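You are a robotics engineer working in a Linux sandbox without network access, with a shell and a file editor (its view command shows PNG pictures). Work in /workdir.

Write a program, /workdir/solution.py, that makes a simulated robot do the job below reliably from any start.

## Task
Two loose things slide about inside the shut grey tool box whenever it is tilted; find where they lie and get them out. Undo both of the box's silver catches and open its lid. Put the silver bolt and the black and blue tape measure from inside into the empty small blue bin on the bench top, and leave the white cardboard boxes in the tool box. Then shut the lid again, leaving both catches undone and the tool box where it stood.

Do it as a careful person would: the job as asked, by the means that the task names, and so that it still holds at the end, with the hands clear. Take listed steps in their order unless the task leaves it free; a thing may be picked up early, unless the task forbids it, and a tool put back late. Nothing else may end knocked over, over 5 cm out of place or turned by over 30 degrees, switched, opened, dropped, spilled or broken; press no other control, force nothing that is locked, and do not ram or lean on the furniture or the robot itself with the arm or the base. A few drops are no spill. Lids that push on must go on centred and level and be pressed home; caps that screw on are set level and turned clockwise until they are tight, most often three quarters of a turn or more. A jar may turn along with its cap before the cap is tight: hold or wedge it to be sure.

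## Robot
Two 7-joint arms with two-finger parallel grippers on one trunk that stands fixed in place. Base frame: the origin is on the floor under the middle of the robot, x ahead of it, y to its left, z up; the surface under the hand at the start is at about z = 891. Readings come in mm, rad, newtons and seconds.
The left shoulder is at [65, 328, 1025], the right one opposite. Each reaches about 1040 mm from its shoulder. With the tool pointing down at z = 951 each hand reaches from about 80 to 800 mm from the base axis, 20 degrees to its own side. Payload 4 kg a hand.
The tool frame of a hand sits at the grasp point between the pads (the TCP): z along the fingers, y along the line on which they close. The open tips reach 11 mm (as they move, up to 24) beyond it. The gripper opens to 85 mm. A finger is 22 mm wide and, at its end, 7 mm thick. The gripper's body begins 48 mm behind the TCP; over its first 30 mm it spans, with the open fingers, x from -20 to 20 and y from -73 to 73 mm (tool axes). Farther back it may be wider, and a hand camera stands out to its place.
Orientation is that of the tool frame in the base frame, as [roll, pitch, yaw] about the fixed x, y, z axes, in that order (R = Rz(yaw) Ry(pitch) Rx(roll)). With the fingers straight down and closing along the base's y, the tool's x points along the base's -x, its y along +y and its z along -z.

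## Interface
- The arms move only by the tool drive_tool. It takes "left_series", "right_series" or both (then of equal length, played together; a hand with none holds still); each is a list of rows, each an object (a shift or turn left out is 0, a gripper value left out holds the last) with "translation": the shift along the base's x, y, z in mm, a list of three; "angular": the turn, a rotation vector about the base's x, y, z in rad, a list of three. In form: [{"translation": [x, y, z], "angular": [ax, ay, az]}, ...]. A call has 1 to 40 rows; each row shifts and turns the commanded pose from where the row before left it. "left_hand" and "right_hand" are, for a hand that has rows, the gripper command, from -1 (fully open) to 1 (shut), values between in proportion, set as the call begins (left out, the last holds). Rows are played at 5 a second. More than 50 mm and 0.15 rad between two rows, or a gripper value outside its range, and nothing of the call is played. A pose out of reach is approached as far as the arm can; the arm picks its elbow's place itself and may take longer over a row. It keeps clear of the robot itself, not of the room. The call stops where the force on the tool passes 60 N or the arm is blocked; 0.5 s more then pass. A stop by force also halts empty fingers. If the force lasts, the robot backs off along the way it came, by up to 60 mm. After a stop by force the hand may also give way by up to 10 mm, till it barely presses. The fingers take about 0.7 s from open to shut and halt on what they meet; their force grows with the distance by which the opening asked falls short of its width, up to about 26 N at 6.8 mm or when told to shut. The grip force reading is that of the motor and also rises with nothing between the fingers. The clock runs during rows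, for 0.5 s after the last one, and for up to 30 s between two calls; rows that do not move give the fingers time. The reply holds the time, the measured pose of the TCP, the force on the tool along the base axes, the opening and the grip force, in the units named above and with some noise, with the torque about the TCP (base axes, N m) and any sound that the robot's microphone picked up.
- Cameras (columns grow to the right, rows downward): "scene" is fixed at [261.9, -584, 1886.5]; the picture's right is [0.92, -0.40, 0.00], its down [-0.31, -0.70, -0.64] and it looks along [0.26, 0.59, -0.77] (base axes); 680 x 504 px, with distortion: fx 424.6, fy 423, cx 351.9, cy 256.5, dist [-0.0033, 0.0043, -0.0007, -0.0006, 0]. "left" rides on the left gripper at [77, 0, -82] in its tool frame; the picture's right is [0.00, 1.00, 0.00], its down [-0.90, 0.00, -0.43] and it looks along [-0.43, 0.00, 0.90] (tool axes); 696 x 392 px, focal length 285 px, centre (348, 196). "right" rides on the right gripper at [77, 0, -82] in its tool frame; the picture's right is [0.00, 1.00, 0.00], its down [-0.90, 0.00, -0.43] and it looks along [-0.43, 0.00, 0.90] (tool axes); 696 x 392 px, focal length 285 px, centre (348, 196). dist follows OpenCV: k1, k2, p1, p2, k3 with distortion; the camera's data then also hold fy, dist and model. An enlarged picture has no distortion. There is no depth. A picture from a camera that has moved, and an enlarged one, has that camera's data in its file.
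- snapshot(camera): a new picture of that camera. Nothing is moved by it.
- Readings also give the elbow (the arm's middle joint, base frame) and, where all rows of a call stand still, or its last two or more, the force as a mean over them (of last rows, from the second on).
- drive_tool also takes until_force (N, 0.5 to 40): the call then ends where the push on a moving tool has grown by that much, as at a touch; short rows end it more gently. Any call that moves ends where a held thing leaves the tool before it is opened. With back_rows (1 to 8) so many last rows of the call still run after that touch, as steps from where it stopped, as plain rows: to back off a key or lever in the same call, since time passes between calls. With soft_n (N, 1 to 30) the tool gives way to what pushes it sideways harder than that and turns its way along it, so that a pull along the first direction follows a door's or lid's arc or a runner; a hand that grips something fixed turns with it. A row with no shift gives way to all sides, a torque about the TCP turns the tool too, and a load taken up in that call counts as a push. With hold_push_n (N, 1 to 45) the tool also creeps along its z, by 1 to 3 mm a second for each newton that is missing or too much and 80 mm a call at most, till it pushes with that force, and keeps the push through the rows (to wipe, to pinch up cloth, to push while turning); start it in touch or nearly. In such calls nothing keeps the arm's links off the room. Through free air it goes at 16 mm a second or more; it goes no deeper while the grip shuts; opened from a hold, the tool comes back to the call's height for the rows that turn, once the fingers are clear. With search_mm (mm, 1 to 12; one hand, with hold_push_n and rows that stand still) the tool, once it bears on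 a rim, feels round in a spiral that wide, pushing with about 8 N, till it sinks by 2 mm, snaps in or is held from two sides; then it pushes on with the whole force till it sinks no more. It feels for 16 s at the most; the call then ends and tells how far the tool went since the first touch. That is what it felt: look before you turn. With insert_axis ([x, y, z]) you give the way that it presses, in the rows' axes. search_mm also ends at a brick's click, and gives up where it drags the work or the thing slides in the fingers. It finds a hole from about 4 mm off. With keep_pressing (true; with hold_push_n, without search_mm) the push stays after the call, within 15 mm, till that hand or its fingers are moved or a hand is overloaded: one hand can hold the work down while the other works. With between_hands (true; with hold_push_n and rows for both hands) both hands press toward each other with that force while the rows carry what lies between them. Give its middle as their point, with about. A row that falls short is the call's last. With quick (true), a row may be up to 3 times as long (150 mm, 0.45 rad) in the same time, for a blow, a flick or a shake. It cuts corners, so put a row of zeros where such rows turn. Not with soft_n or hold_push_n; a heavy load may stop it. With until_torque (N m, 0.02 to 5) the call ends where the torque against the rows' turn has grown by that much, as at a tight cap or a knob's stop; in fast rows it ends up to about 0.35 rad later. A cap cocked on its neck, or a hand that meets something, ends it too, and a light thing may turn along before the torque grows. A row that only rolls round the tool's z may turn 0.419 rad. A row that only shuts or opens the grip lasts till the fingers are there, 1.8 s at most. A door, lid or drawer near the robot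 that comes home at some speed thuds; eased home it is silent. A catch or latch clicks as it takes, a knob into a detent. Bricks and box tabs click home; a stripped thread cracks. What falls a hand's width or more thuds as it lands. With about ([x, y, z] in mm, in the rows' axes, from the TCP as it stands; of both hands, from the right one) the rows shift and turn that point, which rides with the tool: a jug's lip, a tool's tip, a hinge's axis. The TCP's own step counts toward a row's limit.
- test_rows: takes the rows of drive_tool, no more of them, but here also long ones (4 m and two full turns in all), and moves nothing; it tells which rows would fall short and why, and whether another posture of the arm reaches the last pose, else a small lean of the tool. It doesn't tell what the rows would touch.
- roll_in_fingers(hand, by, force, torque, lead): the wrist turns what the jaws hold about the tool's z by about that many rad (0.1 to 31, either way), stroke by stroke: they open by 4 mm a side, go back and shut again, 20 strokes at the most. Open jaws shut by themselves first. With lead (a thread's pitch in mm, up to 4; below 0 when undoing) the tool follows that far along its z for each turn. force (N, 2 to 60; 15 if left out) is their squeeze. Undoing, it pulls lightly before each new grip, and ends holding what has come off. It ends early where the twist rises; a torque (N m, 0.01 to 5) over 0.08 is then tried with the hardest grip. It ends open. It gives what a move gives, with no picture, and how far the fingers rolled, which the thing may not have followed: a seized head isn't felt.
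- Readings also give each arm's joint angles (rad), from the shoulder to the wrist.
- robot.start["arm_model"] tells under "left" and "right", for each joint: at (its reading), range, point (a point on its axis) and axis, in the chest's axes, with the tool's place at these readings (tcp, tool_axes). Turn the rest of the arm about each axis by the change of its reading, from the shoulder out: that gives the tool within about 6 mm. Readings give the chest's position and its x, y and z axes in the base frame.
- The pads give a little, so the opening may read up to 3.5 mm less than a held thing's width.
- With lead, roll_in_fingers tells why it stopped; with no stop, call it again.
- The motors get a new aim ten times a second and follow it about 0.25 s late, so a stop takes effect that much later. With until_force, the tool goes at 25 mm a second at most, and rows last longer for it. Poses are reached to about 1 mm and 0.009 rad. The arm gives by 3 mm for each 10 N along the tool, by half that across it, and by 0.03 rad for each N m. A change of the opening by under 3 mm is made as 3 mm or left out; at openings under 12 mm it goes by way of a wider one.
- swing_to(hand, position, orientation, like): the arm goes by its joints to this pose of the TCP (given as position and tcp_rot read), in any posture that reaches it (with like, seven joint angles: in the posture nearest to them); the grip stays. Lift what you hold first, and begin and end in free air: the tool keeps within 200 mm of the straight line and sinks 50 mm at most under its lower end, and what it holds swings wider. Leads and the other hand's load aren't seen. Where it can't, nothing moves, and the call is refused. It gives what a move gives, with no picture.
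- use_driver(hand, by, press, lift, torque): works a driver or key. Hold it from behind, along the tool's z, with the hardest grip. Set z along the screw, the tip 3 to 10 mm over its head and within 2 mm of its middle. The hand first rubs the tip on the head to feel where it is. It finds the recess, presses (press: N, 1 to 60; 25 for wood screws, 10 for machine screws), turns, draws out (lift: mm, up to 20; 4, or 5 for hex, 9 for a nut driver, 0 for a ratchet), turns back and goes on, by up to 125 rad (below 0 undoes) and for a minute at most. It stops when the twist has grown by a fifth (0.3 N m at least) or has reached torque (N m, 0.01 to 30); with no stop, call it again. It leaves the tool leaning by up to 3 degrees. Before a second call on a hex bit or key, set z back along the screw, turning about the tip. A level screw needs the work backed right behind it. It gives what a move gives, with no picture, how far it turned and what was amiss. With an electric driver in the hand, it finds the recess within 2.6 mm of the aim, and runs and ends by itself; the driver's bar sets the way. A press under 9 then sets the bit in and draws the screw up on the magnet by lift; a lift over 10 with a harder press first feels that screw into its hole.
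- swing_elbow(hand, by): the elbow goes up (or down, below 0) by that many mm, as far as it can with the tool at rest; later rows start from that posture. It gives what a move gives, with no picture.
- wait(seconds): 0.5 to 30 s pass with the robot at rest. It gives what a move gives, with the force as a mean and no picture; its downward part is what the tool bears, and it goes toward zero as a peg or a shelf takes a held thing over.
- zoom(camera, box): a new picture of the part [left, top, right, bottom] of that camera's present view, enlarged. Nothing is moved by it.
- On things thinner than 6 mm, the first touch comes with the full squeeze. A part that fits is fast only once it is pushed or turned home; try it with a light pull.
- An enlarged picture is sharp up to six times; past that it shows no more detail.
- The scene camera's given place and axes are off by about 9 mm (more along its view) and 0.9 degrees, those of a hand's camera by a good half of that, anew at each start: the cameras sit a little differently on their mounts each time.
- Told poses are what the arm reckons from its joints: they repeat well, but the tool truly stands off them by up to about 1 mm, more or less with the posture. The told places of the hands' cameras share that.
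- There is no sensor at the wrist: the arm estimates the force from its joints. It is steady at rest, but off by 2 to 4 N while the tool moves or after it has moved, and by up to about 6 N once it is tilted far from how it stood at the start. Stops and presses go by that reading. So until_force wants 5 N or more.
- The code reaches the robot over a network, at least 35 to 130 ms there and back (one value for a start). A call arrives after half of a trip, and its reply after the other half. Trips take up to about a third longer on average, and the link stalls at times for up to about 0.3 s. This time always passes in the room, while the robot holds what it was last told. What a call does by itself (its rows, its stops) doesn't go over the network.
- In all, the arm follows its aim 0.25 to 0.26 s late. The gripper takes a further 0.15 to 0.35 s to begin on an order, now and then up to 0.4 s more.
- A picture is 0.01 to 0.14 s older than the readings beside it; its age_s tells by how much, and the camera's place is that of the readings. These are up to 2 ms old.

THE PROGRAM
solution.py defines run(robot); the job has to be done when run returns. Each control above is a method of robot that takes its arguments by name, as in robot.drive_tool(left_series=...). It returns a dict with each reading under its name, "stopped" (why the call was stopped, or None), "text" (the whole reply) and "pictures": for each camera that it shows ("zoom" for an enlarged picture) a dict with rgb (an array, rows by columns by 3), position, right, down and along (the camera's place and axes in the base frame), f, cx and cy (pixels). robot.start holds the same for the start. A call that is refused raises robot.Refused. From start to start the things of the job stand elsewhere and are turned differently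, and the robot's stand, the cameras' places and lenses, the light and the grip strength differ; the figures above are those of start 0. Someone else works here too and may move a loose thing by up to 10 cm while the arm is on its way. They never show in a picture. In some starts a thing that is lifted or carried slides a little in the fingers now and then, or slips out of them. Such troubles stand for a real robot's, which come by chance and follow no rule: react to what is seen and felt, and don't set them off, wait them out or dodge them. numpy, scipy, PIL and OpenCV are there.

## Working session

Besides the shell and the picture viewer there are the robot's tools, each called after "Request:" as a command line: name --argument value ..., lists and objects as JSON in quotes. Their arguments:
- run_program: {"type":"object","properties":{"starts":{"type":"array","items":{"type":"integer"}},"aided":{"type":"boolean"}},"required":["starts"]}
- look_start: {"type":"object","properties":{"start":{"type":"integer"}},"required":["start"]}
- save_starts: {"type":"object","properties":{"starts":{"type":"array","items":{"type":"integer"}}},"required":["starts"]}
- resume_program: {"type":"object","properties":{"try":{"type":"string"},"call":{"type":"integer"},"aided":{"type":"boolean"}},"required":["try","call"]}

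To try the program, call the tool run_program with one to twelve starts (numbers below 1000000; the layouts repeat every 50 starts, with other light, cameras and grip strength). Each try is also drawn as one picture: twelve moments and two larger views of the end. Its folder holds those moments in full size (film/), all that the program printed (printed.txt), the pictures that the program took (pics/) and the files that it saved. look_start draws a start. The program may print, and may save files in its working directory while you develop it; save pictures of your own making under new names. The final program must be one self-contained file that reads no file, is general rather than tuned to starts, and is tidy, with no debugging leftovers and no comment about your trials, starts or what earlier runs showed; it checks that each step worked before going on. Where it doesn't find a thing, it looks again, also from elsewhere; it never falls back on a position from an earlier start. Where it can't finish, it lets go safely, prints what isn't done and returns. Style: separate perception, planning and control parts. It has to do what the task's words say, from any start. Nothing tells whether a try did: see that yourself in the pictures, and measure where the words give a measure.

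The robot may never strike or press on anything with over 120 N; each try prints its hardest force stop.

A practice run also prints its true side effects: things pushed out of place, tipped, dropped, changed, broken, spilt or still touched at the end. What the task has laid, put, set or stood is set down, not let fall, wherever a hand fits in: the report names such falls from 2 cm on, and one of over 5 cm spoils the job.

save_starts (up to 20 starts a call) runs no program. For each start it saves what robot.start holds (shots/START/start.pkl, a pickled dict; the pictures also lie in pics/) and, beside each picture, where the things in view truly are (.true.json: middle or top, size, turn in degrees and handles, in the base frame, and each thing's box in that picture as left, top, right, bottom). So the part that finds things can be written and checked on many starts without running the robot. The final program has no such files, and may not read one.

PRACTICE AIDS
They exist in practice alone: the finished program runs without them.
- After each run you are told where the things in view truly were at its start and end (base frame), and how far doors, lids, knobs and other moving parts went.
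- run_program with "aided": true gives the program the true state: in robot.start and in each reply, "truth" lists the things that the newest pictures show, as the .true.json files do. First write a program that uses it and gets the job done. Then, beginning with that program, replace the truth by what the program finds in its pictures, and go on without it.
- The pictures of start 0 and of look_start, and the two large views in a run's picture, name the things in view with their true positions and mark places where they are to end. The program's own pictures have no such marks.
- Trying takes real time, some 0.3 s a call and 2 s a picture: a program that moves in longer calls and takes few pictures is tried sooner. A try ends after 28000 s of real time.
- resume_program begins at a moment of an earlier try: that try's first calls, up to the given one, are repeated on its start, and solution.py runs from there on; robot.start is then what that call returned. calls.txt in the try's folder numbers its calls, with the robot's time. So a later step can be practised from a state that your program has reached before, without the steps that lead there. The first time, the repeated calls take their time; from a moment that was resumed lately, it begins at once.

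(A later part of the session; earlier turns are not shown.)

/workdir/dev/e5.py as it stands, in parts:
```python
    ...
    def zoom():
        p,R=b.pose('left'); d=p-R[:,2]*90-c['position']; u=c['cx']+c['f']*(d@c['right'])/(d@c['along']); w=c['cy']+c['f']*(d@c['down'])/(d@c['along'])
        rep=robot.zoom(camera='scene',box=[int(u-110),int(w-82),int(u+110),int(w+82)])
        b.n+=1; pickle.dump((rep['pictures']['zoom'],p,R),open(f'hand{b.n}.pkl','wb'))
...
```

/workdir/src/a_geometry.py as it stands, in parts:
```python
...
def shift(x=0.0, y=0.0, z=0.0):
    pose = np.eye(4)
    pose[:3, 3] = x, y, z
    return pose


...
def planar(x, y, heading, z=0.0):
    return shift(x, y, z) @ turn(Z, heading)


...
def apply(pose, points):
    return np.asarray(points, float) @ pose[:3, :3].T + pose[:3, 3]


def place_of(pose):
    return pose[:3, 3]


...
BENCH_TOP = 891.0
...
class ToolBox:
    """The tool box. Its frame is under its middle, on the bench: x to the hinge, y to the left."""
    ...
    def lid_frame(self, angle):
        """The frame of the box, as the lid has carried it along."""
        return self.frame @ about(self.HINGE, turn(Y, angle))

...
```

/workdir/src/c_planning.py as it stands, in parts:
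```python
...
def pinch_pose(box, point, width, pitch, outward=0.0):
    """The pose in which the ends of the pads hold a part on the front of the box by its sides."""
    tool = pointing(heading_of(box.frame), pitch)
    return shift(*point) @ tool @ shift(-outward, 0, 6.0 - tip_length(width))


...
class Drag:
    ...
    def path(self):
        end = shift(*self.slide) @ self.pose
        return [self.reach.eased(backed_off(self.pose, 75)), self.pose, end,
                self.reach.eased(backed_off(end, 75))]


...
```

```bash
cd /workdir && cat src/b_perception.py
```

```text
# ======================================================================================
# Perception: cameras and pictures
# ======================================================================================

class Camera:
    """What is particular to a hand's camera: the gains that take out its colour cast, and how
    far it sits off its told place, as a shift and a rotation vector (rad) about the pads."""

    PADS = (0.0, 35.0, 105.0)

    def __init__(self, picture, tool):
        self.tool = inverse(told_pose(picture)) @ tool
        colours = np.float32(picture["rgb"]).reshape(-1, 3) + 1
        tints = colours / colours.mean(axis=1, keepdims=True)
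        greys = tints[(np.ptp(tints, axis=1) < 0.35) & (np.abs(colours[:, 1] - 140) < 90)]
        self.gains = 1 / np.median(greys, axis=0) if len(greys) else np.ones(3, np.float32)
        self.error = np.zeros(6)

    def correction(self):
        return about(self.PADS, spin(self.error[3:])) @ shift(*self.error[:3])


class View:
    """A picture with its camera. The hulls (in the tool frame) are what stands in its way."""

    BEHIND = -9000                           # the pixel given to a point behind the camera

    def __init__(self, picture, camera, hulls=()):
        self.rgb = cv2.GaussianBlur(np.float32(picture["rgb"]) * camera.gains, (0, 0), 0.7)
        self.tones = tone_of(self.rgb)
        self.lens = np.array([[picture["f"], 0, picture["cx"] - 0.5],
                              [0, picture["f"], picture["cy"] - 0.5], [0, 0, 1]])
        self.camera, self.told = camera, told_pose(picture)
        self.tool = self.told @ camera.tool
        self.free = np.pad(np.ones(np.subtract(self.rgb.shape[:2], 6), np.float32), 3)
        for pixels in (self.project(apply(self.tool, hull)) for hull in hulls):
            if pixels.min() > self.BEHIND:
                cv2.fillConvexPoly(self.free, cv2.convexHull(pixels.astype(np.int32)), 0)

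    def pose(self):
        return self.told @ self.camera.correction()

    def project(self, points):
        rays = apply(inverse(self.pose()), points) @ self.lens.T
        return np.where(rays[..., 2:] > 5, rays[..., :2] / np.maximum(rays[..., 2:], 5), self.BEHIND)


def told_pose(picture):
    pose = shift(*picture["position"])
    pose[:3, :3] = np.transpose([picture[axis] for axis in ("right", "down", "along")])
    return pose


def tone_of(rgb):
    return np.log(rgb / 25 + 1)


def sample(image, pixels):
    """The values of an image at an array of pixels; zero outside of it."""
    values = cv2.remap(image, np.float32(pixels.reshape(len(pixels), -1, 2)), None, cv2.INTER_LINEAR)
    return values.reshape(pixels.shape[:-1] + image.shape[2:])


# ======================================================================================
# Perception: searching level planes for the things
# ======================================================================================

class Plane:
    """A level grid over a rectangle and a border, onto which pictures are laid flat."""

    def __init__(self, frame, depth, width, border, step):
        x, y = np.mgrid[-depth - border:depth + border:step, -width - border:width + border:step]
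        self.frame, self.step = frame, step
        self.points = apply(frame, np.dstack([x, y, 0 * x]))
        self.allowed = within(x, y, depth, width)

    def layer(self, views, height, feature, blocks=()):
        """A feature of what lies that high over each cell: its mean in the views that show it."""
        points, total, count = self.points + height * Z, 0, 0
        for view in views:
            pixels = view.project(points)
            free = sample(view.free, pixels)
            for block in blocks:
                free[block.hides(place_of(view.pose()), points, margin=3.0)] = 0
            seen = cv2.erode(free, np.ones((5, 5))) > 0.99
            total, count = total + feature(sample(view.rgb, pixels)) * seen, count + seen
        return total / np.maximum(count, 1)

    def search(self, pattern, radius, headings, combine=sum):
        """The pose and the score of the best match. For the coordinates of a window that is
        turned to a heading, the pattern gives pairs of a layer and the weights to lay on it."""
        cells = int(radius / self.step)
        u, v = np.mgrid[-cells:cells + 1, -cells:cells + 1] * self.step
        best, best_score = None, -np.inf
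        for heading in headings:
            window = (u + 1j * v) * np.exp(-1j * np.radians(heading))
            scores = combine([cv2.filter2D(np.float32(layer), -1, np.float32(weights),
                                           borderType=cv2.BORDER_CONSTANT)
                              for layer, weights in pattern(window.real, window.imag, heading)])
            _, score, _, (j, i) = cv2.minMaxLoc(np.where(self.allowed, scores, -9))
            if score > best_score:
                x, y, z = self.points[i, j]
                best, best_score = planar(x, y, heading_of(self.frame) + heading, z), score
        return best, best_score


def within(x, y, depth, width):
    return (np.abs(x) <= depth) & (np.abs(y) <= width)


def mean_of(mask):
    return mask / mask.sum()


def ramp(values, low, high):
    return np.clip((values - low) / (high - low), 0, 1)


def jointly(scores):
    """A mean of scores that is low wherever any of them is."""
    return np.prod(np.maximum(scores, 0.01), axis=0) ** (1 / len(scores))


def grown(layer, cells):
    """The layer with its high parts grown by so many cells, or shrunk if that is below zero."""
    return (cv2.dilate if cells > 0 else cv2.erode)(layer, None, iterations=abs(cells))


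def brightness(rgb):
    return rgb.max(axis=2)


def warmth(rgb):
    return (rgb[..., 0] - rgb[..., 2]) / (rgb[..., 2] + 25)


def blue(rgb):
    return ramp(warmth(rgb), -0.15, -0.3)


def darkness(rgb):
    """How much darker each cell is than those around it."""
    tone = tone_of(brightness(rgb))
    return ramp(cv2.morphologyEx(tone, cv2.MORPH_BLACKHAT, np.ones((17, 17))), 0.15, 0.5)


def fine_detail(rgb):
    """How much lighter or darker than its surroundings each cell is, for narrow things only."""
    tone = np.uint8(np.clip(100 * tone_of(rgb[..., 0]), 0, 255))
    return np.tanh((np.float32(tone) - cv2.medianBlur(tone, 21)) / 20)


def ridges(rgb):
    """How much each cell stands out, lighter or darker, from those just before and after it."""
    tone, along = cv2.blur(tone_of(rgb[..., 0]), (1, 3)), np.ones((13, 1))
    return cv2.morphologyEx(tone, cv2.MORPH_CLOSE, along) - cv2.morphologyEx(tone, cv2.MORPH_OPEN, along)


def slopes_of(rgb):
    """The slope of each colour's tone, as complex numbers."""
    along_x, along_y = np.gradient(tone_of(rgb), axis=(0, 1))
    return along_x + 1j * along_y


def lines(rgb):
    """Edges as complex numbers: twice the angle of the normal, and a strength of up to one."""
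    squares = slopes_of(rgb) ** 2
    return squares.mean(axis=2) / (np.abs(squares).mean(axis=2) + 0.04 ** 2)


def facing(layer, heading):
    """Of a layer of lines: plus where their normal has that heading, minus where it is across."""
    return (layer * np.exp(-2j * np.radians(heading))).real


def dark_spots(rgb):
    """A layer whose sum over a shape tells how much of its outline is sharp and darker inside."""
    slope = slopes_of(rgb)[..., 1:].mean(axis=2)
    slope *= np.abs(slope) / (np.abs(slope) ** 2 + 0.04 ** 2)
    return np.gradient(slope.real, axis=0) + np.gradient(slope.imag, axis=1)


def rim_weights(x, y, depth, width):
    """Weights for lines that face along x, which give one on the rim of a rectangle."""
    sides = ramp(np.abs(np.abs(x) - depth), 7, 0) * (np.abs(y) < width - 10)
    ends = ramp(np.abs(np.abs(y) - width), 7, 0) * (np.abs(x) < depth - 10)
    return (mean_of(sides) - mean_of(ends)) / 2


def search_box(views, plane, lid_angle):
    """Where the views look most like the tool box: its outline and, if it is shut, its plain
    grey top with the black handle. Its front is the side toward the robot."""
    is_shut = lid_angle < ToolBox.AJAR
    edges, blues = (plane.layer(views, ToolBox.TOP if is_shut else ToolBox.RIM, feature)
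                    for feature in (lines, blue))
    dark = plane.layer(views, np.mean(ToolBox.HANDLE[2]), darkness)

    def pattern(x, y, heading):
        top = within(x, y, ToolBox.DEPTH - 15, ToolBox.WIDTH - 15) & ~within(x, y, 45, 105)
        return [(facing(edges, heading), rim_weights(x, y, ToolBox.DEPTH, ToolBox.WIDTH)),
                (dark * is_shut, 0.5 * mean_of(within(x, y, 10, 70))),
                (blues + np.abs(edges) * is_shut, -mean_of(top))]

    frame, _ = plane.search(pattern, 240, range(0, 180, 3))
    return ToolBox(frame @ turn(Z, 180 * (frame[:2, 0] @ frame[:2, 3] < 0)), lid_angle)


def search_bin(views, plane, kind):
    """Where the views look most like the open top of a blue bin of that kind."""
    edges, blues = (plane.layer(views, kind.HEIGHT, feature) for feature in (lines, blue))
    borders = plane.layer(views, kind.HEIGHT, lambda rgb: lines(60 * blue(rgb)[..., None]))
    depth, width, lip = kind.DEPTH, kind.WIDTH, kind.LIP

    def pattern(x, y, heading):
        top = within(x, y, depth, width)
        return [(facing(edges + borders, heading), 0.5 * rim_weights(x, y, depth, width)),
                (facing(edges, heading), 0.5 * rim_weights(x, y, depth - lip, width - lip)),
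                (blues, mean_of(top) - 0.5 * mean_of(within(x, y, depth + 30, width + 30) & ~top))]

    return kind(plane.search(pattern, np.hypot(depth, width) + 45, range(-90, 90, 3))[0])


def search_for(kind, views, plane, lid_angle=0.0):
    return search_box(views, plane, lid_angle) if kind is ToolBox else search_bin(views, plane, kind)


def find_cartons(view, box):
    """The cardboard boxes in the open tool box, by the coloured band along their white tops."""
    depth, width, height = CARTON_HALF
    plane = Plane(box.frame @ shift(z=box.FLOOR + height), box.DEPTH - 25, box.WIDTH - 25, 45, 2.0)
    bands = plane.layer([view], height, lambda rgb: blue(rgb[..., ::-1]))
    light = plane.layer([view], height, lambda rgb: tone_of(rgb[..., 0]))
    light = ramp(light - np.median(light), 0.0, 0.3)
    edges = plane.layer([view], height, lines)

    def pattern(x, y, heading):
        top = within(x, y, depth, width)
        band = top & (x > depth - 19)
        return [(bands, mean_of(band) - mean_of(top & ~band)),
                (light, mean_of(top) - mean_of(within(x, y, depth + 8, width + 8) & ~top)),
                (facing(edges, heading), 0.3 * rim_weights(x, y, depth, width))]

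    cartons = []
    while True:
        pose, score = plane.search(pattern, 80, range(0, 360, 5))
        if score < 0.9:
            return cartons
        cartons.append(Block(pose, CARTON_HALF))
        plane.allowed &= cartons[-1].distance(plane.points) > depth - 8


def tape_hulls(half):
    """Points on the hull of the tape measure's case, and on those of the discs on its faces."""
    angles = np.linspace(0, np.pi, 11)
    arch = np.c_[np.cos(angles), 0 * angles, np.sin(angles)]
    profile = np.r_[arch * (36, 0, 39.5) - 6 * Z, [(-36, 0, -33.5), (36, 0, -33.5)]]
    disc = 27 * np.r_[arch, -arch]
    hulls = np.r_[profile - 13.5 * Y, profile + 13.5 * Y], disc - 16 * Y, disc + 16 * Y
    return [apply(turn(X, 90 * (half[2] < half[1])), hull) for hull in hulls]


def find_tape(view, area, blocks, strictness):
    """The tape measure, upright or flat, or None. It has a sharp outline, a case that is darker
    and warmer in hue than the ground, and a blue disc on each face."""
    plane, level, eye = Plane(*area, 55, 2.0), 30.0, place_of(view.pose())
    light, warm, blues = (plane.layer([view], level, feature, blocks)
                          for feature in (brightness, warmth, blue))
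    seen = light > 0
    if not seen.any():
        return None
    dark = ramp(light / np.percentile(light[seen], 70), 0.9, 0.6) * (1 - blues) * seen
    black = dark * (0.3 + 0.7 * ramp(warm - np.median(warm[seen]), 0.01, 0.06))
    spots, near_blue = plane.layer([view], level, dark_spots), grown(blues, 2)

    def pattern(x, _, heading):
        def silhouette(hull):
            cast = eye + (hull - eye) * (near[2] + level - eye[2]) / (hull - eye)[:, 2:]
            cells = ((cast - near) @ plane.frame[:3, :3])[:, 1::-1] / plane.step + len(x) // 2
            return cv2.convexHull(np.int32(np.round(16 * cells)))

        stance = planar(*near[:2], heading_of(plane.frame) + heading, near[2] + half[2])
        hulls = [apply(stance, hull) for hull in tape_hulls(half)]
        contours = [silhouette(np.concatenate(hulls)),
                    silhouette(min(hulls[1:], key=lambda hull: np.linalg.norm(hull - eye)))]
        whole, disc = (cv2.fillConvexPoly(0 * x, contour, 1, shift=4) for contour in contours)
        case = whole - disc
        return [(spots, whole * 16 / cv2.arcLength(contours[0], True)),
                (black, mean_of(case + 3 * grown(case, -1)) - 0.7 * mean_of(grown(whole, 6) - whole)),
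                (near_blue, mean_of(disc - grown(disc, -2)))]

    best, best_score = None, 0.4 * strictness
    for half, step in ((TAPE_UPRIGHT, 3), (TAPE_FLAT, 6)):
        near = np.r_[eye[:2], plane.frame[2, 3]]
        for _ in range(2):
            rough, _ = plane.search(pattern, 90, step * np.arange(0, 60, 4), jointly)
            near = place_of(rough)
        headings = heading_of(inverse(plane.frame) @ rough) + step * np.arange(-3, 4)
        pose, score = plane.search(pattern, 90, headings, jointly)
        note("tape", round(score, 2), place_of(pose).round())
        if score > best_score:
            best, best_score = Block(shift(z=half[2]) @ pose, half), score
    return best


def by_its_head(view, pose, blocks):
    """The pose of the bolt, shifted and reversed as need be to put its head where the view shows it."""
    plane = Plane(pose, 50, 18, 0, 1.0)
    layer = plane.layer([view], 12, ridges, blocks)
    x, y = np.arange(-50, 50), np.abs(np.arange(-18, 18))
    scores = np.convolve(layer @ (mean_of(y <= 7) - mean_of(y >= 12)), np.ones(3), "same")
    head = x[np.argmax(np.where(np.abs(np.abs(x) + BOLT_HEAD) <= 12, scores, -np.inf))]
    return pose @ planar(head, 0, 180 * (head > 0)) @ shift(-BOLT_HEAD)


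def find_bolt(view, area, blocks, strictness):
    """The bolt, or None. It is a gleam between darker flanks, which ends both ways."""
    plane, length = Plane(*area, 45, 1.25), BOLT_HALF[0]
    detail = plane.layer([view], 7, fine_detail, blocks)
    marked = plane.layer([view], 7, lambda rgb: ramp(abs(fine_detail(rgb)), 0.15, 0.7) - 0.2, blocks)

    def pattern(x, y, _):
        gleam, body = within(x, y, length - 1, 2.5), within(x, y, length, 6.5)
        beyond = within(x, y, length + 22, 6.5) & ~within(x, y, length + 3, 6.5)
        beside = within(x, y, length, 22) & ~within(x, y, length, 12)
        return [(detail, 0.5 * (mean_of(gleam) - mean_of(body & ~within(x, y, length, 3.5)))),
                (marked, mean_of(body) - 0.7 * mean_of(beyond) - 0.7 * mean_of(beside))]

    pose, score = plane.search(pattern, length + 24, range(0, 180, 3))
    note("bolt", round(score, 2), place_of(pose).round())
    if score < 0.76 * strictness:
        return None
    return Block(shift(z=BOLT_HALF[2]) @ by_its_head(view, pose, blocks), BOLT_HALF)


def find_thing(view, world, name, area, strictness=1.0):
    """The loose thing of that name, or None. The area is a frame on the ground and half sizes."""
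    blocks = world.obstacles(but=name) + [world.box.off_limits()]
    return (find_bolt if name == BOLT else find_tape)(view, area, blocks, strictness)


def is_still_there(view, world, name):
    """Whether the view shows a good part of the thing so near its last place that the same grasp
    will do."""
    before = world.things[name]
    area = before.pose @ shift(z=-before.half[2]), 20, 40
    found = find_thing(view, world, name, area, strictness=0.7)
    return found and abs(place_of(inverse(before.pose) @ found.pose)[1]) < 7


# ======================================================================================
# Perception: laying the edges of a model on those in the pictures
# ======================================================================================

NARROW, WIDE = (6, 3), (16, 8, 4)            # pixels searched beside an edge, round by round


def strokes(a, b, spare=0.0, length=16.0):
    """A straight edge as short strokes (pairs of points), sparing some length at both ends."""
    a, b = np.array([a, b], float)
    a, b = a + spare * unit(b - a), b - spare * unit(b - a)
    points = np.linspace(a, b, int(np.linalg.norm(b - a) / length) + 2)
    return np.stack([points[:-1], points[1:]], axis=1)


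def outline(depth, width, z, spare):
    corners = [(s * depth, t * width, z) for s, t in ((-1, -1), (-1, 1), (1, 1), (1, -1), (-1, -1))]
    return np.concatenate([strokes(a, b, spare) for a, b in zip(corners, corners[1:])])


class EdgeMatch:
    """For each stroke of a model, the edge that a view shows within some pixels of it."""

    def __init__(self, view, edges, reach):
        ends = view.project(edges)
        self.normals = unit((ends[:, 1] - ends[:, 0]) @ [[0, 1], [-1, 0]] + 1e-9)
        across = np.arange(-reach - 2, reach + 2.1, 0.5)
        along = np.linspace(ends[:, 0], ends[:, 1], 9, axis=1)
        pixels = along[:, None] + across[:, None, None] * self.normals[:, None, None]
        profiles = sample(view.tones, pixels).mean(axis=2)
        slopes = np.sqrt(((profiles[:, 4:] - profiles[:, :-4]) ** 2).mean(axis=2))
        before, here, after = slopes[:, :-2], slopes[:, 1:-1], slopes[:, 2:]
        bend = np.minimum(before - 2 * here + after, -1e-9)
        offsets = across[3:-3] + np.clip(0.25 * (before - after) / bend, -0.25, 0.25)
        weights = here ** 2 / (here ** 2 + 0.03 ** 2) * (here >= np.maximum(before, after))
        merit = weights * here ** 0.25 * np.exp(-0.5 * (offsets / reach) ** 2)
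        best = np.arange(len(ends)), merit.argmax(axis=1)
        self.seen = sample(view.free, pixels).min(axis=(1, 2)) > 0.99
        self.offsets, self.weights = offsets[best], weights[best] * self.seen
        self.pixels = ends.mean(axis=1) + self.offsets[:, None] * self.normals

    def misfit(self, view, edges):
        gaps = (view.project(edges).mean(axis=1) - self.pixels) * self.normals
        return gaps.sum(axis=1) * self.weights


def fit_edges(sketch, spread, reaches):
    """The values, each about as near to zero as its spread says, for which the sketched edges
    (pairs of a view and strokes) lie on those in the pictures. The reaches narrow the search."""
    values = np.zeros(len(spread))
    for reach in reaches:
        matches = [EdgeMatch(view, edges, reach) for view, edges in sketch(values)]

        def misfit(trial):
            gaps = np.concatenate([m.misfit(*pair) for m, pair in zip(matches, sketch(trial))])
            return np.r_[gaps / (1 + (6 * gaps / reach) ** 2) ** 0.4, 2 * trial / spread]

        values = optimize.least_squares(misfit, values, x_scale=spread, max_nfev=15).x
    return values


def support(sketched, least):
    """The share of the strokes in sight, of at least so many, that the pictures bear out."""
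    matches = [EdgeMatch(view, edges, 3) for view, edges in sketched]
    found = sum(m.weights[np.abs(m.offsets) < 2.5].sum() for m in matches)
    return found / max(least, sum(m.seen.sum() for m in matches))


def pad_edges(gap, beyond=0.0):
    """The edges of the pads that stand out against what is behind them, or lines beyond these."""
    side, tip = -PAD_HALF_WIDTH - 0.7 - beyond, tip_length(gap) + 0.4
    return np.concatenate([edge for y in np.multiply((-1, 1), gap / 2 + 0.7 - beyond) for edge in (
        strokes((side, y, tip - 30), (side, y, tip - 6), length=6),
        strokes((-7, y, tip + beyond), (7, y, tip + beyond), length=4))])


def calibrate(camera, pictures, gap):
    """Finds where a camera sits from where its pictures show the dark pads; tells if it could."""
    views = [View(picture, camera) for picture in pictures]
    lightest = np.max([view.tones.mean(axis=2) for view in views], axis=0)
    offsets = np.stack(np.mgrid[-16:16:0.8, -16:16:0.8, -32:32:1.4], axis=-1)

    def lightness(beyond):
        points = apply(camera.tool, pad_edges(gap, beyond).mean(axis=1))
        rays = (points - offsets[..., None, :]) @ views[0].lens.T
        return sample(lightest, np.concatenate(rays[..., :2] / rays[..., 2:])).mean(axis=-1)

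    rough = offsets.reshape(-1, 3)[np.argmax(lightness(0.7) + lightness(2.0) - 2 * lightness(-0.7))]

    def sketch(offset):
        camera.error = np.r_[rough + offset, 0, 0, 0]
        return [(view, apply(view.tool, pad_edges(gap))) for view in views]

    sketched = sketch(fit_edges(sketch, (12, 12, 12), NARROW))
    note("mount", rough, camera.error[:3].round(1), [round(support([pair], 1), 2) for pair in sketched])
    return max(support([pair], len(pair[1])) for pair in sketched) > 0.6


def edges_of(part, lid_turn=0.0):
    """The straight edges by which the tool box or a bin is told in a picture."""
    if not isinstance(part, ToolBox):
        return apply(part.frame, np.concatenate([
            outline(part.DEPTH - inset, part.WIDTH - inset, part.HEIGHT - 0.7, 1.5 * part.LIP)
            for inset in (0.3, part.LIP)]))
    depth, width, lid_frame = part.DEPTH - 1, part.WIDTH, part.lid_frame(part.lid_angle + lid_turn)
    if part.lid_angle < part.AJAR:
        return apply(lid_frame, outline(depth, width, part.TOP, 4))
    rim = outline(depth, width - 1, part.RIM, 15)
    lid = [strokes((-depth, y, part.RIM), (-depth, y, part.TOP), 3, 8) for y in (-width, width)]
    if part.lid_angle < 60:
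        return apply(lid_frame, np.concatenate(lid + [outline(depth, width, part.TOP, 4)]))
    lid += [rim, strokes((-depth, -width, part.TOP), (-depth, width, part.TOP), 4)]
    return np.concatenate([apply(lid_frame, np.concatenate(lid)), apply(part.frame, rim)])


def fit(part, views, reaches, lid_play=0.01, tuned=None):
    """The tool box or bin, moved till its edges lie on those in the views, and their support.
    The lid may turn by about its play; a camera that is given is corrected along the way."""
    seat = tuned and tuned.error.copy()
    spread = (15, 15, 4, lid_play) + (3 * (1.5,) + 3 * (0.012,) if tuned else ())

    def moved(values):
        return replace(part, frame=part.frame @ planar(*values[:3]))

    def sketch(values):
        if tuned:
            tuned.error = seat + values[4:]
        edges = edges_of(moved(values), values[3])
        return [(view, edges) for view in views]

    best = fit_edges(sketch, spread, reaches)
    fitted = moved(best)
    if isinstance(part, ToolBox):
        fitted.lid_angle = max(0.0, part.lid_angle + best[3])
    return fitted, support(sketch(best), 15)


def survey_for(kind, views):
    """The tool box or a bin, wherever it is within reach, if the views show it well; or None."""
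    plane = Plane(shift(650, 0, BENCH_TOP), 650, 850, 150, 5.0)
    part, _ = fit(search_for(kind, views, plane), views, WIDE)
    edges = edges_of(part)
    share = max(support([(view, edges)], 0.8 * len(edges)) for view in views)
    note("survey", kind.__name__, round(share, 2), place_of(part.frame).round(), round(heading_of(part.frame)))
    return part if share > 0.66 else None


def track(part, view, lid_play=0.01, roaming=False, least=0.55):
    """The tool box or the small bin as the view shows it at its last place, or, if it is roaming,
    anywhere near there. None if less than the least share of its edges is borne out."""
    def guesses():
        yield part, NARROW
        yield part, WIDE
        if roaming:
            plane = Plane(part.frame, 160, 160, 250, 5.0)
            yield search_for(type(part), [view], plane, getattr(part, "lid_angle", 0.0)), WIDE

    best = None
    for guess, reaches in guesses():
        fitted, share = fit(guess, [view], reaches, lid_play)
        note("track", type(part).__name__, round(share, 2), place_of(fitted.frame)[:2].round(1), round(heading_of(fitted.frame), 1), round(getattr(fitted, "lid_angle", 0), 1))
        if share > least:
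            best, least = fitted, share + 0.08
        if share > 0.8:
            break
    return best


def track_lid(box, view):
    """The tool box with its lid at whichever angle the view shows it; or None."""
    def merit(guess):
        match = EdgeMatch(view, edges_of(guess), 6)
        return (match.weights * (1 - np.abs(match.offsets) / 10) - 0.3)[match.seen].sum()

    guesses = [replace(box, lid_angle=angle) for angle in np.arange(0, box.LID_STOP + 2, 0.75)]
    return track(max(guesses, key=merit), view, lid_play=3.0)


def catch_angle(box, side, view):
    """How far the view shows a catch to stand out from the box; zero if it does not."""
    (face, _), (left, right), (_, end) = box.CATCH_PLATE
    edges = np.concatenate([strokes((face, left, end), (face, right, end), 2, 4)] +
                           [strokes((face, y, end - 25), (face, y, end), 1, 6) for y in (left, right)])
    angles = np.arange(36, 82, 2)
    shares = [support([(view, apply(box.catch_frame(side, angle), edges))], len(edges))
              for angle in angles]
    note("catch", np.round(shares, 1))
    return angles[shares >= np.maximum(0.76, max(shares) - 0.2)].max(initial=0)
```

```bash
cd /workdir && grep -n "swing_lid" runs/023_start545/log.txt | cut -c1-200; cat dev/sum.py; cat dev/rec.py; ls runs | tail -40; du -sh runs
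```

```text
64:48 carry_out/swing_lid/swing_part/set_gap l t 84.6 [324.9, 200.5, 1191.8] F [-1.4, -0.5, 0.0] gap 85.1 0.1 q [0.52, -0.42, -0.26, 1.89, 0.38, 1.19, -0.84] 
65:50 carry_out/swing_lid/swing_part/travel/follow l t 86.4 [397.0, 200.9, 1116.8] F [-0.9, 1.1, 0.5] gap 85.1 0.1 q [0.46, -0.27, -0.18, 2.06, 0.46, 0.84, -0.87] 
66:51 carry_out/swing_lid/swing_part/travel/follow l t 89.2 [396.9, 200.6, 1066.8] F [-0.6, 0.1, 0.7] gap 85.1 0.0 q [0.41, -0.23, -0.23, 2.2, 0.55, 0.69, -1.0] 
67:52 carry_out/swing_lid/swing_part/look/picture {'camera': 'left'} [('small sto', [356.0, -390.0, 966.0], -159.0, 0)]
69:53 carry_out/swing_lid/swing_part/follow l t 92.1 [425.2, 201.0, 1032.1] F [-2.1, 0.2, 1.1] gap 85.1 0.1 q [0.35, -0.12, -0.25, 2.24, 0.68, 0.55, -1.11] 
70:54 carry_out/swing_lid/swing_part/set_gap l t 93.8 [425.2, 200.2, 1032.1] F [-3.0, -0.6, 3.7] gap 69.9 19.2 q [0.35, -0.12, -0.25, 2.24, 0.68, 0.54, -1.11] 
71:55 carry_out/swing_lid/swing_part/follow l t 95.5 [427.1, 200.5, 1054.2] F [-4.6, -2.0, -3.1] gap 69.9 18.8 q [0.37, -0.15, -0.21, 2.19, 0.58, 0.6, -0.99] 
72:56 carry_out/swing_lid/swing_part/follow l t 102.1 [671.7, 200.3, 1246.1] F [-3.6, 0.2, -10.3] gap 69.9 18.3 q [0.32, 0.32, 0.04, 1.04, 0.19, 1.14, -0.31] 
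73:57 carry_out/swing_lid/swing_part/follow l t 105.4 [695.0, 200.3, 1243.0] F [-4.5, -1.0, -13.0] gap 69.9 18.3 q [0.31, 0.38, 0.04, 0.96, 0.17, 1.16, -0.29] 
74:58 carry_out/swing_lid/swing_part/set_gap l t 106.7 [694.7, 201.2, 1246.1] F [-0.9, 0.3, 0.2] gap 85.1 0.2 q [0.3, 0.38, 0.04, 0.95, 0.17, 1.17, -0.29] 
75:59 carry_out/swing_lid/swing_part/follow l t 107.9 [666.6, 200.7, 1280.7] F [0.0, 0.2, 0.6] gap 85.1 0.1 q [0.33, 0.33, 0.04, 0.91, 0.18, 1.26, -0.29] 
76:60 carry_out/swing_lid/look/picture {'camera': 'left'} [('bolt', [550.0, 150.0, 904.0], -90.0, 0), ('small sto', [356.0, -390.0, 966.0], -159.0, 0), ('tape meas', [549.0, 242.0, 928.0], -90.0, 1)]
160:128 carry_out/swing_lid/swing_part/set_gap l t 270.6 [476.5, 200.8, 1196.5] F [0.5, 0.2, -0.6] gap 84.7 0.1 q [0.25, -0.01, -0.17, 1.48, 0.18, 1.25, -0.44] 
161:130 carry_out/swing_lid/swing_part/travel/follow l t 273.4 [690.2, 203.3, 1274.8] F [-1.6, -0.4, -0.6] gap 84.7 0.0 q [0.22, 0.4, -0.11, 0.83, 0.23, 1.28, -0.29] 
162:131 carry_out/swing_lid/swing_part/look/picture {'camera': 'left'} [('bolt', [352.0, -379.0, 904.0], -70.0, 0), ('small sto', [356.0, -390.0, 966.0], -159.0, 0), ('tape meas', [383.0, -460.0, 928.
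164:132 carry_out/swing_lid/swing_part/follow l t 276.7 [715.4, 201.5, 1240.1] F [-2.6, 0.1, 0.6] gap 84.7 0.1 q [0.21, 0.44, -0.11, 0.88, 0.23, 1.19, -0.3] 
165:133 carry_out/swing_lid/swing_part/set_gap l t 277.9 [715.2, 200.5, 1240.4] F [-2.7, -1.2, 1.7] gap 69.9 19.2 q [0.21, 0.44, -0.11, 0.88, 0.23, 1.19, -0.3] 
166:134 carry_out/swing_lid/swing_part/follow l t 279.6 [693.5, 200.5, 1245.6] F [2.5, -2.6, -0.5] gap 69.9 19.2 q [0.22, 0.38, -0.11, 0.96, 0.24, 1.16, -0.32] 
167:135 carry_out/swing_lid/swing_part/follow l t 286.5 [427.6, 201.6, 1053.2] F [7.4, -1.8, -2.8] gap 69.9 18.7 q [0.23, -0.15, -0.33, 2.19, 0.55, 0.57, -0.95] 
168:136 carry_out/swing_lid/swing_part/follow l t 289.8 [425.5, 201.5, 1036.3] F [0.6, 1.7, 3.0] gap 69.9 19.0 q [0.21, -0.13, -0.37, 2.24, 0.63, 0.52, -1.05] ['heard: thud', "stopped in row 13 (left 
169:137 carry_out/swing_lid/swing_part/set_gap l t 290.9 [425.5, 201.6, 1036.3] F [-0.3, 1.3, 2.2] gap 85.1 0.0 q [0.21, -0.13, -0.37, 2.24, 0.63, 0.52, -1.05] 
170:138 carry_out/swing_lid/swing_part/follow l t 292.1 [396.3, 201.2, 1070.9] F [0.1, 0.4, -0.7] gap 85.1 0.1 q [0.27, -0.25, -0.34, 2.2, 0.48, 0.66, -0.92] 
# one line per try: oddities in the logs
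import glob,re,sys,numpy as np
for run in sorted(sum([glob.glob(f'runs/{p}*') for p in sys.argv[1:]],[])):
    prev=None; o=[]; last={}; first={}; fmax=0; el=0
    for l in open(run+'/log.txt'):
        for n,p in re.findall(r"\('(bolt|tape meas|small sto)', \[(.*?)\]",l): last[n]=np.array(eval(p)); first.setdefault(n,last[n])
        if 'leant' in l or 'thud' in l or 'REFUSED' in l: o.append(l.split()[0]+':'+l[l.rfind('['):][:90].strip())
        if 'travel/unwind/swing' in l: o.append('unwind')
        el+='raise_elbow' in l
        m=re.match(r'(\d+) (\S+) ([lr]) t \S+ \[(.*?)\] F \[(.*?)\] gap (\S+) (\S+)',l)
        if not m: continue
        cur=(m[1],m[2],m[3],np.array(eval(m[4])),np.array(eval(m[5])),float(m[6])); fmax=max(fmax,np.linalg.norm(cur[4]))
        if prev and prev[1].endswith('pick_up/follow') and cur[1].endswith('pick_up/set_gap'): o.append(f"{cur[2]}{cur[5]}/{(cur[3]-prev[3])[2]:.1f}")
        prev=cur
    print(run[5:],'Fmax',round(fmax),'elb',el,'bin moved',round(np.linalg.norm(last['small sto']-first['small sto'])),[round(np.linalg.norm((last[k]-last['small sto'])[:2])) for k in ('bolt','tape meas') if k in last],*o)
import pickle,sys,numpy as np,cv2
def recs(run): return pickle.load(open(run+'/rec.pkl','rb'))
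def sheet(ims,nc,out='m.png',scale=1):
    h=max(i.shape[0] for i in ims); w=max(i.shape[1] for i in ims)
    S=np.zeros((h*((len(ims)+nc-1)//nc),w*nc,3),np.uint8)
    for k,i in enumerate(ims):
        if i.ndim==2: i=np.dstack([i]*3)
        S[h*(k//nc):h*(k//nc)+i.shape[0],w*(k%nc):w*(k%nc)+i.shape[1]]=i
    if scale!=1: S=cv2.resize(S,None,fx=scale,fy=scale,interpolation=cv2.INTER_AREA)
    cv2.imwrite(out,S[:,:,::-1])
def label(im,t):
    im=np.ascontiguousarray(im).copy(); cv2.putText(im,str(t),(3,16),0,.6,(255,0,0),2); return im
if __name__=='__main__':
    ns=list(map(int,sys.argv[4:])); ims=[]
    for name,k,r,where in recs(sys.argv[1])[1:]:
        if (not ns and k['camera']!='scene') or r['n'] in ns: ims.append(label(list(r['pictures'].values())[0]['rgb'],f"{r['n']} {where}"))
    sheet(ims,int(sys.argv[2]),scale=float(sys.argv[3]))
018_start215
018_start217
018_start218
018_start221
018_start223
019_start304
019_start312
019_start320
019_start327
019_start329
019_start337
020_start312
021_start221
021_start304
021_start305
021_start307
021_start312
021_start329
022_start400
022_start406
022_start410
022_start411
022_start414
022_start415
022_start417
022_start418
022_start422
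022_start423
023_start506
023_start508
023_start510
023_start519
023_start524
023_start528
023_start533
023_start539
023_start541
023_start545
023_start547
023_start548
4.9G	runs
```

```bash
cd /workdir && sed -n 128,140p runs/023_start533/calls.txt | cut -c1-260; grep -n "swing_lid" runs/023_start533/log.txt | cut -c1-220; cat dev/build.sh
```

```text
128 277.1 s snapshot
129 278.8 s drive_tool
130 278.9 s test_rows
131 281.7 s drive_tool
132 281.8 s snapshot
133 285.0 s drive_tool
134 286.4 s drive_tool
135 288.1 s drive_tool
136 295.1 s drive_tool
137 296.3 s drive_tool
138 297.5 s drive_tool
139 297.6 s test_rows
140 299.6 s drive_tool
64:48 carry_out/swing_lid/swing_part/set_gap l t 85.0 [424.2, 148.6, 1193.9] F [0.1, -1.0, -2.5] gap 84.7 0.0 q [0.35, -0.15, -0.37, 1.72, 0.43, 1.08, -0.84] 
65:50 carry_out/swing_lid/swing_part/travel/follow l t 86.9 [497.9, 149.6, 1118.0] F [2.3, -1.5, -2.0] gap 84.7 0.0 q [0.3, 0.02, -0.33, 1.82, 0.53, 0.81, -0.9] 
66:51 carry_out/swing_lid/swing_part/travel/follow l t 89.7 [497.3, 149.2, 1068.1] F [-1.1, -1.1, -0.2] gap 84.7 0.1 q [0.32, 0.06, -0.33, 1.95, 0.66, 0.68, -1.06] 
67:52 carry_out/swing_lid/swing_part/look/picture {'camera': 'left'} [('small sto', [490.0, -285.0, 966.0], 176.0, 0)]
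69:53 carry_out/swing_lid/swing_part/follow l t 92.7 [525.0, 149.5, 1032.8] F [1.5, -0.7, -1.0] gap 84.7 0.1 q [0.33, 0.16, -0.29, 1.97, 0.78, 0.58, -1.16] 
70:54 carry_out/swing_lid/swing_part/set_gap l t 94.7 [525.0, 149.7, 1032.8] F [1.8, 2.4, -0.4] gap 69.9 10.6 q [0.33, 0.16, -0.29, 1.97, 0.78, 0.59, -1.17] 
71:55 carry_out/swing_lid/swing_part/follow l t 96.4 [527.2, 149.8, 1055.5] F [4.2, 2.4, -3.5] gap 69.9 10.8 q [0.3, 0.13, -0.3, 1.93, 0.7, 0.62, -1.07] 
72:56 carry_out/swing_lid/swing_part/follow l t 103.0 [769.7, 149.8, 1247.1] F [-1.0, 0.1, -9.8] gap 69.9 10.6 q [0.23, 0.56, -0.27, 0.77, 0.48, 1.11, -0.46] 
73:57 carry_out/swing_lid/swing_part/follow l t 106.9 [793.3, 149.8, 1244.0] F [-1.5, 1.4, -12.7] gap 69.9 10.8 q [0.25, 0.63, -0.26, 0.66, 0.48, 1.14, -0.43] 
74:58 carry_out/swing_lid/swing_part/set_gap l t 108.8 [793.5, 150.0, 1245.3] F [0.2, -0.6, -2.1] gap 85.1 0.0 q [0.24, 0.62, -0.26, 0.67, 0.48, 1.12, -0.44] 
75:59 carry_out/swing_lid/swing_part/follow l t 110.0 [760.6, 149.2, 1276.4] F [0.4, -2.2, -1.1] gap 85.1 0.1 q [0.24, 0.55, -0.32, 0.69, 0.52, 1.18, -0.46] 
76:60 carry_out/swing_lid/look/picture {'camera': 'left'} [('bolt', [650.0, 100.0, 904.0], -90.0, 0), ('small sto', [490.0, -285.0, 966.0], 176.0, 0), ('tape meas', [649.0, 191.0, 928.0], -90.0, 1)]
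155:129 carry_out/swing_lid/swing_part/set_gap l t 278.8 [579.5, 149.4, 1197.3] F [0.4, -0.5, 0.1] gap 85.1 0.0 q [0.36, 0.28, -0.11, 1.15, 0.24, 1.31, -0.48] 
156:131 carry_out/swing_lid/swing_part/travel/follow l t 281.7 [785.2, 150.5, 1271.1] F [0.1, -1.4, -1.7] gap 85.1 0.0 q [0.33, 0.61, -0.05, 0.58, 0.31, 1.19, -0.36] 
157:132 carry_out/swing_lid/swing_part/look/picture {'camera': 'left'} [('bolt', [492.0, -251.0, 904.0], -96.0, 0), ('small sto', [490.0, -285.0, 966.0], 176.0, 0), ('tape meas', [489.0, -327.0, 928.0], 85.0, 1)]
159:133 carry_out/swing_lid/swing_part/follow l t 285.0 [814.1, 150.5, 1240.5] F [-0.7, -2.6, -1.4] gap 85.1 0.0 q [0.31, 0.68, -0.05, 0.56, 0.3, 1.14, -0.35] 
160:134 carry_out/swing_lid/swing_part/set_gap l t 286.4 [814.0, 149.6, 1241.0] F [-0.9, -2.1, -0.4] gap 69.9 10.9 q [0.31, 0.68, -0.05, 0.57, 0.3, 1.13, -0.35] 
161:135 carry_out/swing_lid/swing_part/follow l t 288.1 [791.9, 149.7, 1246.4] F [1.9, -7.5, 0.0] gap 69.9 11.3 q [0.33, 0.6, -0.04, 0.69, 0.31, 1.09, -0.38] 
162:136 carry_out/swing_lid/swing_part/follow l t 295.1 [527.9, 151.9, 1053.8] F [0.1, -1.2, -3.1] gap 69.9 11.0 q [0.53, 0.12, -0.04, 1.93, 0.65, 0.6, -1.03] ['stops so far: 1, the hardest at 60 N', 'stopped in row 32 (
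163:137 carry_out/swing_lid/swing_part/set_gap l t 296.3 [527.9, 150.7, 1055.0] F [-0.2, -1.4, -1.5] gap 84.7 0.0 q [0.54, 0.12, -0.04, 1.93, 0.65, 0.6, -1.03] ['heard: thud', 'stops so far: 1, the hardest at 60 N']
164:138 carry_out/swing_lid/swing_part/follow l t 297.5 [499.7, 150.7, 1090.4] F [0.9, -1.6, -2.1] gap 84.7 0.1 q [0.55, 0.03, -0.07, 1.91, 0.58, 0.72, -0.98] ['stops so far: 1, the hardest at 60 N']
#!/bin/bash
# build.sh [final]
cd /workdir
if [ "$1" = final ]; then cat src/a_geometry.py src/b_perception.py src/c_planning.py src/d_control.py | grep -v '^ *note(' > solution.py
else cat src/a_geometry.py src/b_perception.py src/c_planning.py src/d_control.py $1 dev/shim.py > solution.py; fi
python3 -m py_compile solution.py && wc -l solution.py; rm -rf __pycache__
```

```bash
cd /workdir && cat > dev/x_lid.py <<'EOF'

def run(robot):
    s = robot.start
    pose = shift(*s["left_position"]); pose[:3, :3] = Rotation.from_euler("xyz", s["left_tcp_rot"]).as_matrix()
    print(pose.round(3), list(s))
    box = ToolBox(planar(653.3, 150.0, -0.1, BENCH_TOP), 103.6)
    def at(angle): return pinch_pose(box, apply(box.lid_frame(angle), box.TAB_GRIP), box.TAB_WIDTH, np.interp(angle, (0, 99), (38, 46)))
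    angles = np.linspace(103.6, 0, 36)
    aim = at(angles[2]); print(aim.round(3))
    def go(path):
        nonlocal aim
        rows = [{"translation": m.tolist(), "angular": r.tolist()} for m, r in map(step_between, [aim] + path, path)]
        r = robot.drive_tool(left_series=rows + [{}]); aim = path[-1]
        print(place_of(aim).round(1), r["left_position"], r["left_ft_force"], r["left_ft_torque"], r["left_finger_gap"], r["stopped"])
    go([at(a) for a in angles[3:26]])
    for a in angles[26:]:
        print(round(a, 1), end=" ")
        go([at(a)])
        if a < 13: robot.snapshot(camera="left")
EOF
cat src/a_geometry.py src/b_perception.py src/c_planning.py dev/x_lid.py > solution.py
```

```text
(no output)
```

Request:
resume_program --try "023_start533" --call 135

```text
start 533: the program ran to its end; ended at 304 s after 16 calls; force stops 0; side effects: tool box lid is still touched; picture: runs/024_start533/film.png
truly, at the start (base frame, mm): left tool box catch middle [534.0, 260.0, 1009.0], turned to 0.0 degrees (shut 0.0, open 80.0); right tool box catch middle [534.0, 40.0, 1009.0], turned to 0.0 degrees (shut 0.0, open 80.0); tool box lid middle [648.0, 150.0, 1057.0], turned to -0.0 degrees (shut 0.0, open 105.0); small storage bin middle [490.0, -285.0, 966.0], turned 176.0 degrees; tool box middle [653.0, 150.0, 954.0], turned -90.0 degrees
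truly, at the end (base frame, mm): left tool box catch middle [520.0, 260.0, 979.0], turned to 80.0 degrees (shut 0.0, open 80.0); right tool box catch middle [519.0, 40.0, 979.0], turned to 80.0 degrees (shut 0.0, open 80.0); tool box lid middle [648.0, 150.0, 1057.0], turned to -0.0 degrees (shut 0.0, open 105.0); bolt middle [492.0, -251.0, 904.0], turned -96.0 degrees; small storage bin middle [490.0, -285.0, 966.0], turned 176.0 degrees; tape measure middle [489.0, -327.0, 928.0], turned 85.0 degrees; tool box middle [654.0, 150.0, 954.0], turned -90.0 degrees
truly, parts that move: left tool box catch turns from 0 (shut) to 80 (open) degrees: 0 at the start, 0 to 80 on the way, 80 at the end; right tool box catch turns from 0 (shut) to 80 (open) degrees: 0 at the start, 0 to 80 on the way, 80 at the end; tool box lid turns from 0 (shut) to 105 (open) degrees: -0 at the start, -0 to 105 on the way, -0 at the end
[[ 6.8900e-01  3.0000e-03  7.2400e-01  7.9190e+02]
 [ 0.0000e+00 -1.0000e+00  4.0000e-03  1.4940e+02]
 [ 7.2400e-01 -2.0000e-03 -6.8900e-01  1.2464e+03]
 [ 0.0000e+00  0.0000e+00  0.0000e+00  1.0000e+00]] ['stopped', 'text', 'clock', 'left_position', 'left_tcp_rot', 'left_ft_force', 'left_ft_torque', 'left_finger_gap', 'left_finger_force', 'left_joint angles', 'left_elbow', 'right_position', 'right_tcp_rot', 'right_ft_force', 'right_ft_torque', 'right_finger_gap', 'right_finger_force', 'right_joint angles', 'right_elbow', "left joints allow a turn about the tool's z of", 'chest position', 'chest axes', 'pictures', 'arm_model']
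[[ 6.960000e-01 -2.000000e-03  7.180000e-01  7.910010e+02]
 [-1.000000e-03 -1.000000e+00 -1.000000e-03  1.497600e+02]
 [ 7.180000e-01  0.000000e+00 -6.960000e-01  1.245106e+03]
 [ 0.000000e+00  0.000000e+00  0.000000e+00  1.000000e+00]]
[ 561.   150.2 1141.5] [559.7, 149.8, 1140.1] [-0.5, -4.2, -0.8] [0.19, 0.02, 0.57] 69.9 None
26.6 [ 555.2  150.2 1131.4] [554.1, 149.8, 1129.9] [-0.7, -3.7, -1.3] [-0.04, -0.09, 0.54] 69.9 None
23.7 [ 549.9  150.2 1121. ] [549.1, 149.7, 1119.1] [-0.9, -4.4, -1.5] [0.21, -0.08, 0.63] 69.9 None
20.7 [ 545.1  150.2 1110.4] [544.6, 149.5, 1108.4] [1.1, -4.0, -4.3] [0.04, -0.18, 0.07] 69.9 None
17.8 [ 540.9  150.2 1099.5] [540.7, 149.6, 1097.6] [1.4, -6.1, -3.5] [0.44, -0.24, 0.44] 69.9 None
14.8 [ 537.3  150.2 1088.5] [537.0, 150.3, 1086.8] [-1.2, -3.3, -1.5] [0.19, -0.27, 0.71] 69.9 None
11.8 [ 534.2  150.2 1077.2] [534.2, 150.3, 1078.0] [-1.6, -3.4, -0.8] [0.03, -0.29, 0.45] 69.9 None
8.9 [ 531.8  150.2 1065.9] [531.6, 150.3, 1066.0] [-1.4, -0.6, -1.6] [-0.26, -0.13, 0.48] 69.9 None
5.9 [ 529.9  150.2 1054.4] [529.5, 150.2, 1055.1] [-2.9, -1.6, -1.7] [0.26, -0.11, 0.78] 69.9 None
3.0 [ 528.6  150.2 1042.8] [528.0, 150.2, 1042.4] [-3.7, -1.1, -2.1] [-0.21, -0.05, 0.09] 69.9 None
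0.0 [ 527.9  150.2 1031.2] [527.5, 150.4, 1037.3] [-2.9, -1.7, 5.4] [0.4, -0.25, 0.53] 69.9 None
```

```bash
cd /workdir && python3 - <<'EOF'
s=open('dev/x_lid.py').read()
s=s[:s.index('    go([at(a) for a in angles[3:26]])')]+'''    go([at(a) for a in angles[3:34]])
    robot.snapshot(camera="left")
    robot.zoom(camera="left", box=[180, 180, 520, 392])
    robot.snapshot(camera="scene")
'''
s=s.replace("    print(pose.round(3), list(s))\n","").replace("; print(aim.round(3))","")
open('dev/x_lid.py','w').write(s)
EOF
cat src/a_geometry.py src/b_perception.py src/c_planning.py dev/x_lid.py > solution.py
```

```text
(no output)
```

Request:
resume_program --try "023_start533" --call 135

```text
start 533: the program ran to its end; ended at 295 s after 4 calls; force stops 0; side effects: tool box lid is still touched; picture: runs/025_start533/film.png
truly, at the start (base frame, mm): left tool box catch middle [534.0, 260.0, 1009.0], turned to 0.0 degrees (shut 0.0, open 80.0); right tool box catch middle [534.0, 40.0, 1009.0], turned to 0.0 degrees (shut 0.0, open 80.0); tool box lid middle [648.0, 150.0, 1057.0], turned to -0.0 degrees (shut 0.0, open 105.0); small storage bin middle [490.0, -285.0, 966.0], turned 176.0 degrees; tool box middle [653.0, 150.0, 954.0], turned -90.0 degrees
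truly, at the end (base frame, mm): left tool box catch middle [519.0, 261.0, 979.0], turned to 80.0 degrees (shut 0.0, open 80.0); right tool box catch middle [519.0, 41.0, 979.0], turned to 80.0 degrees (shut 0.0, open 80.0); tool box lid middle [651.0, 150.0, 1065.0], turned to 4.1 degrees (shut 0.0, open 105.0); bolt middle [492.0, -251.0, 904.0], turned -96.0 degrees; small storage bin middle [490.0, -285.0, 966.0], turned 176.0 degrees; tape measure middle [489.0, -327.0, 928.0], turned 85.0 degrees; tool box middle [653.0, 150.0, 954.0], turned -90.0 degrees; box of short screws middle [655.0, 14.0, 921.0], turned -90.0 degrees
truly, parts that move: left tool box catch turns from 0 (shut) to 80 (open) degrees: 0 at the start, 0 to 80 on the way, 80 at the end; right tool box catch turns from 0 (shut) to 80 (open) degrees: 0 at the start, 0 to 80 on the way, 80 at the end; tool box lid turns from 0 (shut) to 105 (open) degrees: -0 at the start, -0 to 99.1 on the way, 4.1 at the end
[ 529.9  150.2 1054.4] [529.0, 150.6, 1052.2] [-1.7, -2.2, -2.9] [0.09, -0.27, 0.65] 69.9 None
```

```bash
cd /workdir && ls runs/025_start533/pics; python3 - <<'EOF'
import cv2,glob,numpy as np
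fs=sorted(glob.glob('runs/025_start533/pics/*.png'))
ims=[cv2.imread(f) for f in fs]
for f,i in zip(fs,ims): print(f,i.shape)
EOF
```

```text
168_left.json
168_left.png
169_zoom.json
169_zoom.png
170_scene.json
170_scene.png
runs/025_start533/pics/168_left.png (392, 696, 3)
runs/025_start533/pics/169_zoom.png (392, 696, 3)
runs/025_start533/pics/170_scene.png (504, 680, 3)
```

```bash
cd /workdir && python3 - <<'EOF'
import cv2,numpy as np
a=cv2.imread('runs/025_start533/pics/168_left.png');b=cv2.imread('runs/025_start533/pics/169_zoom.png')
cv2.imwrite('m.png',np.vstack([a,b]))
EOF
```

```text
(no output)
```

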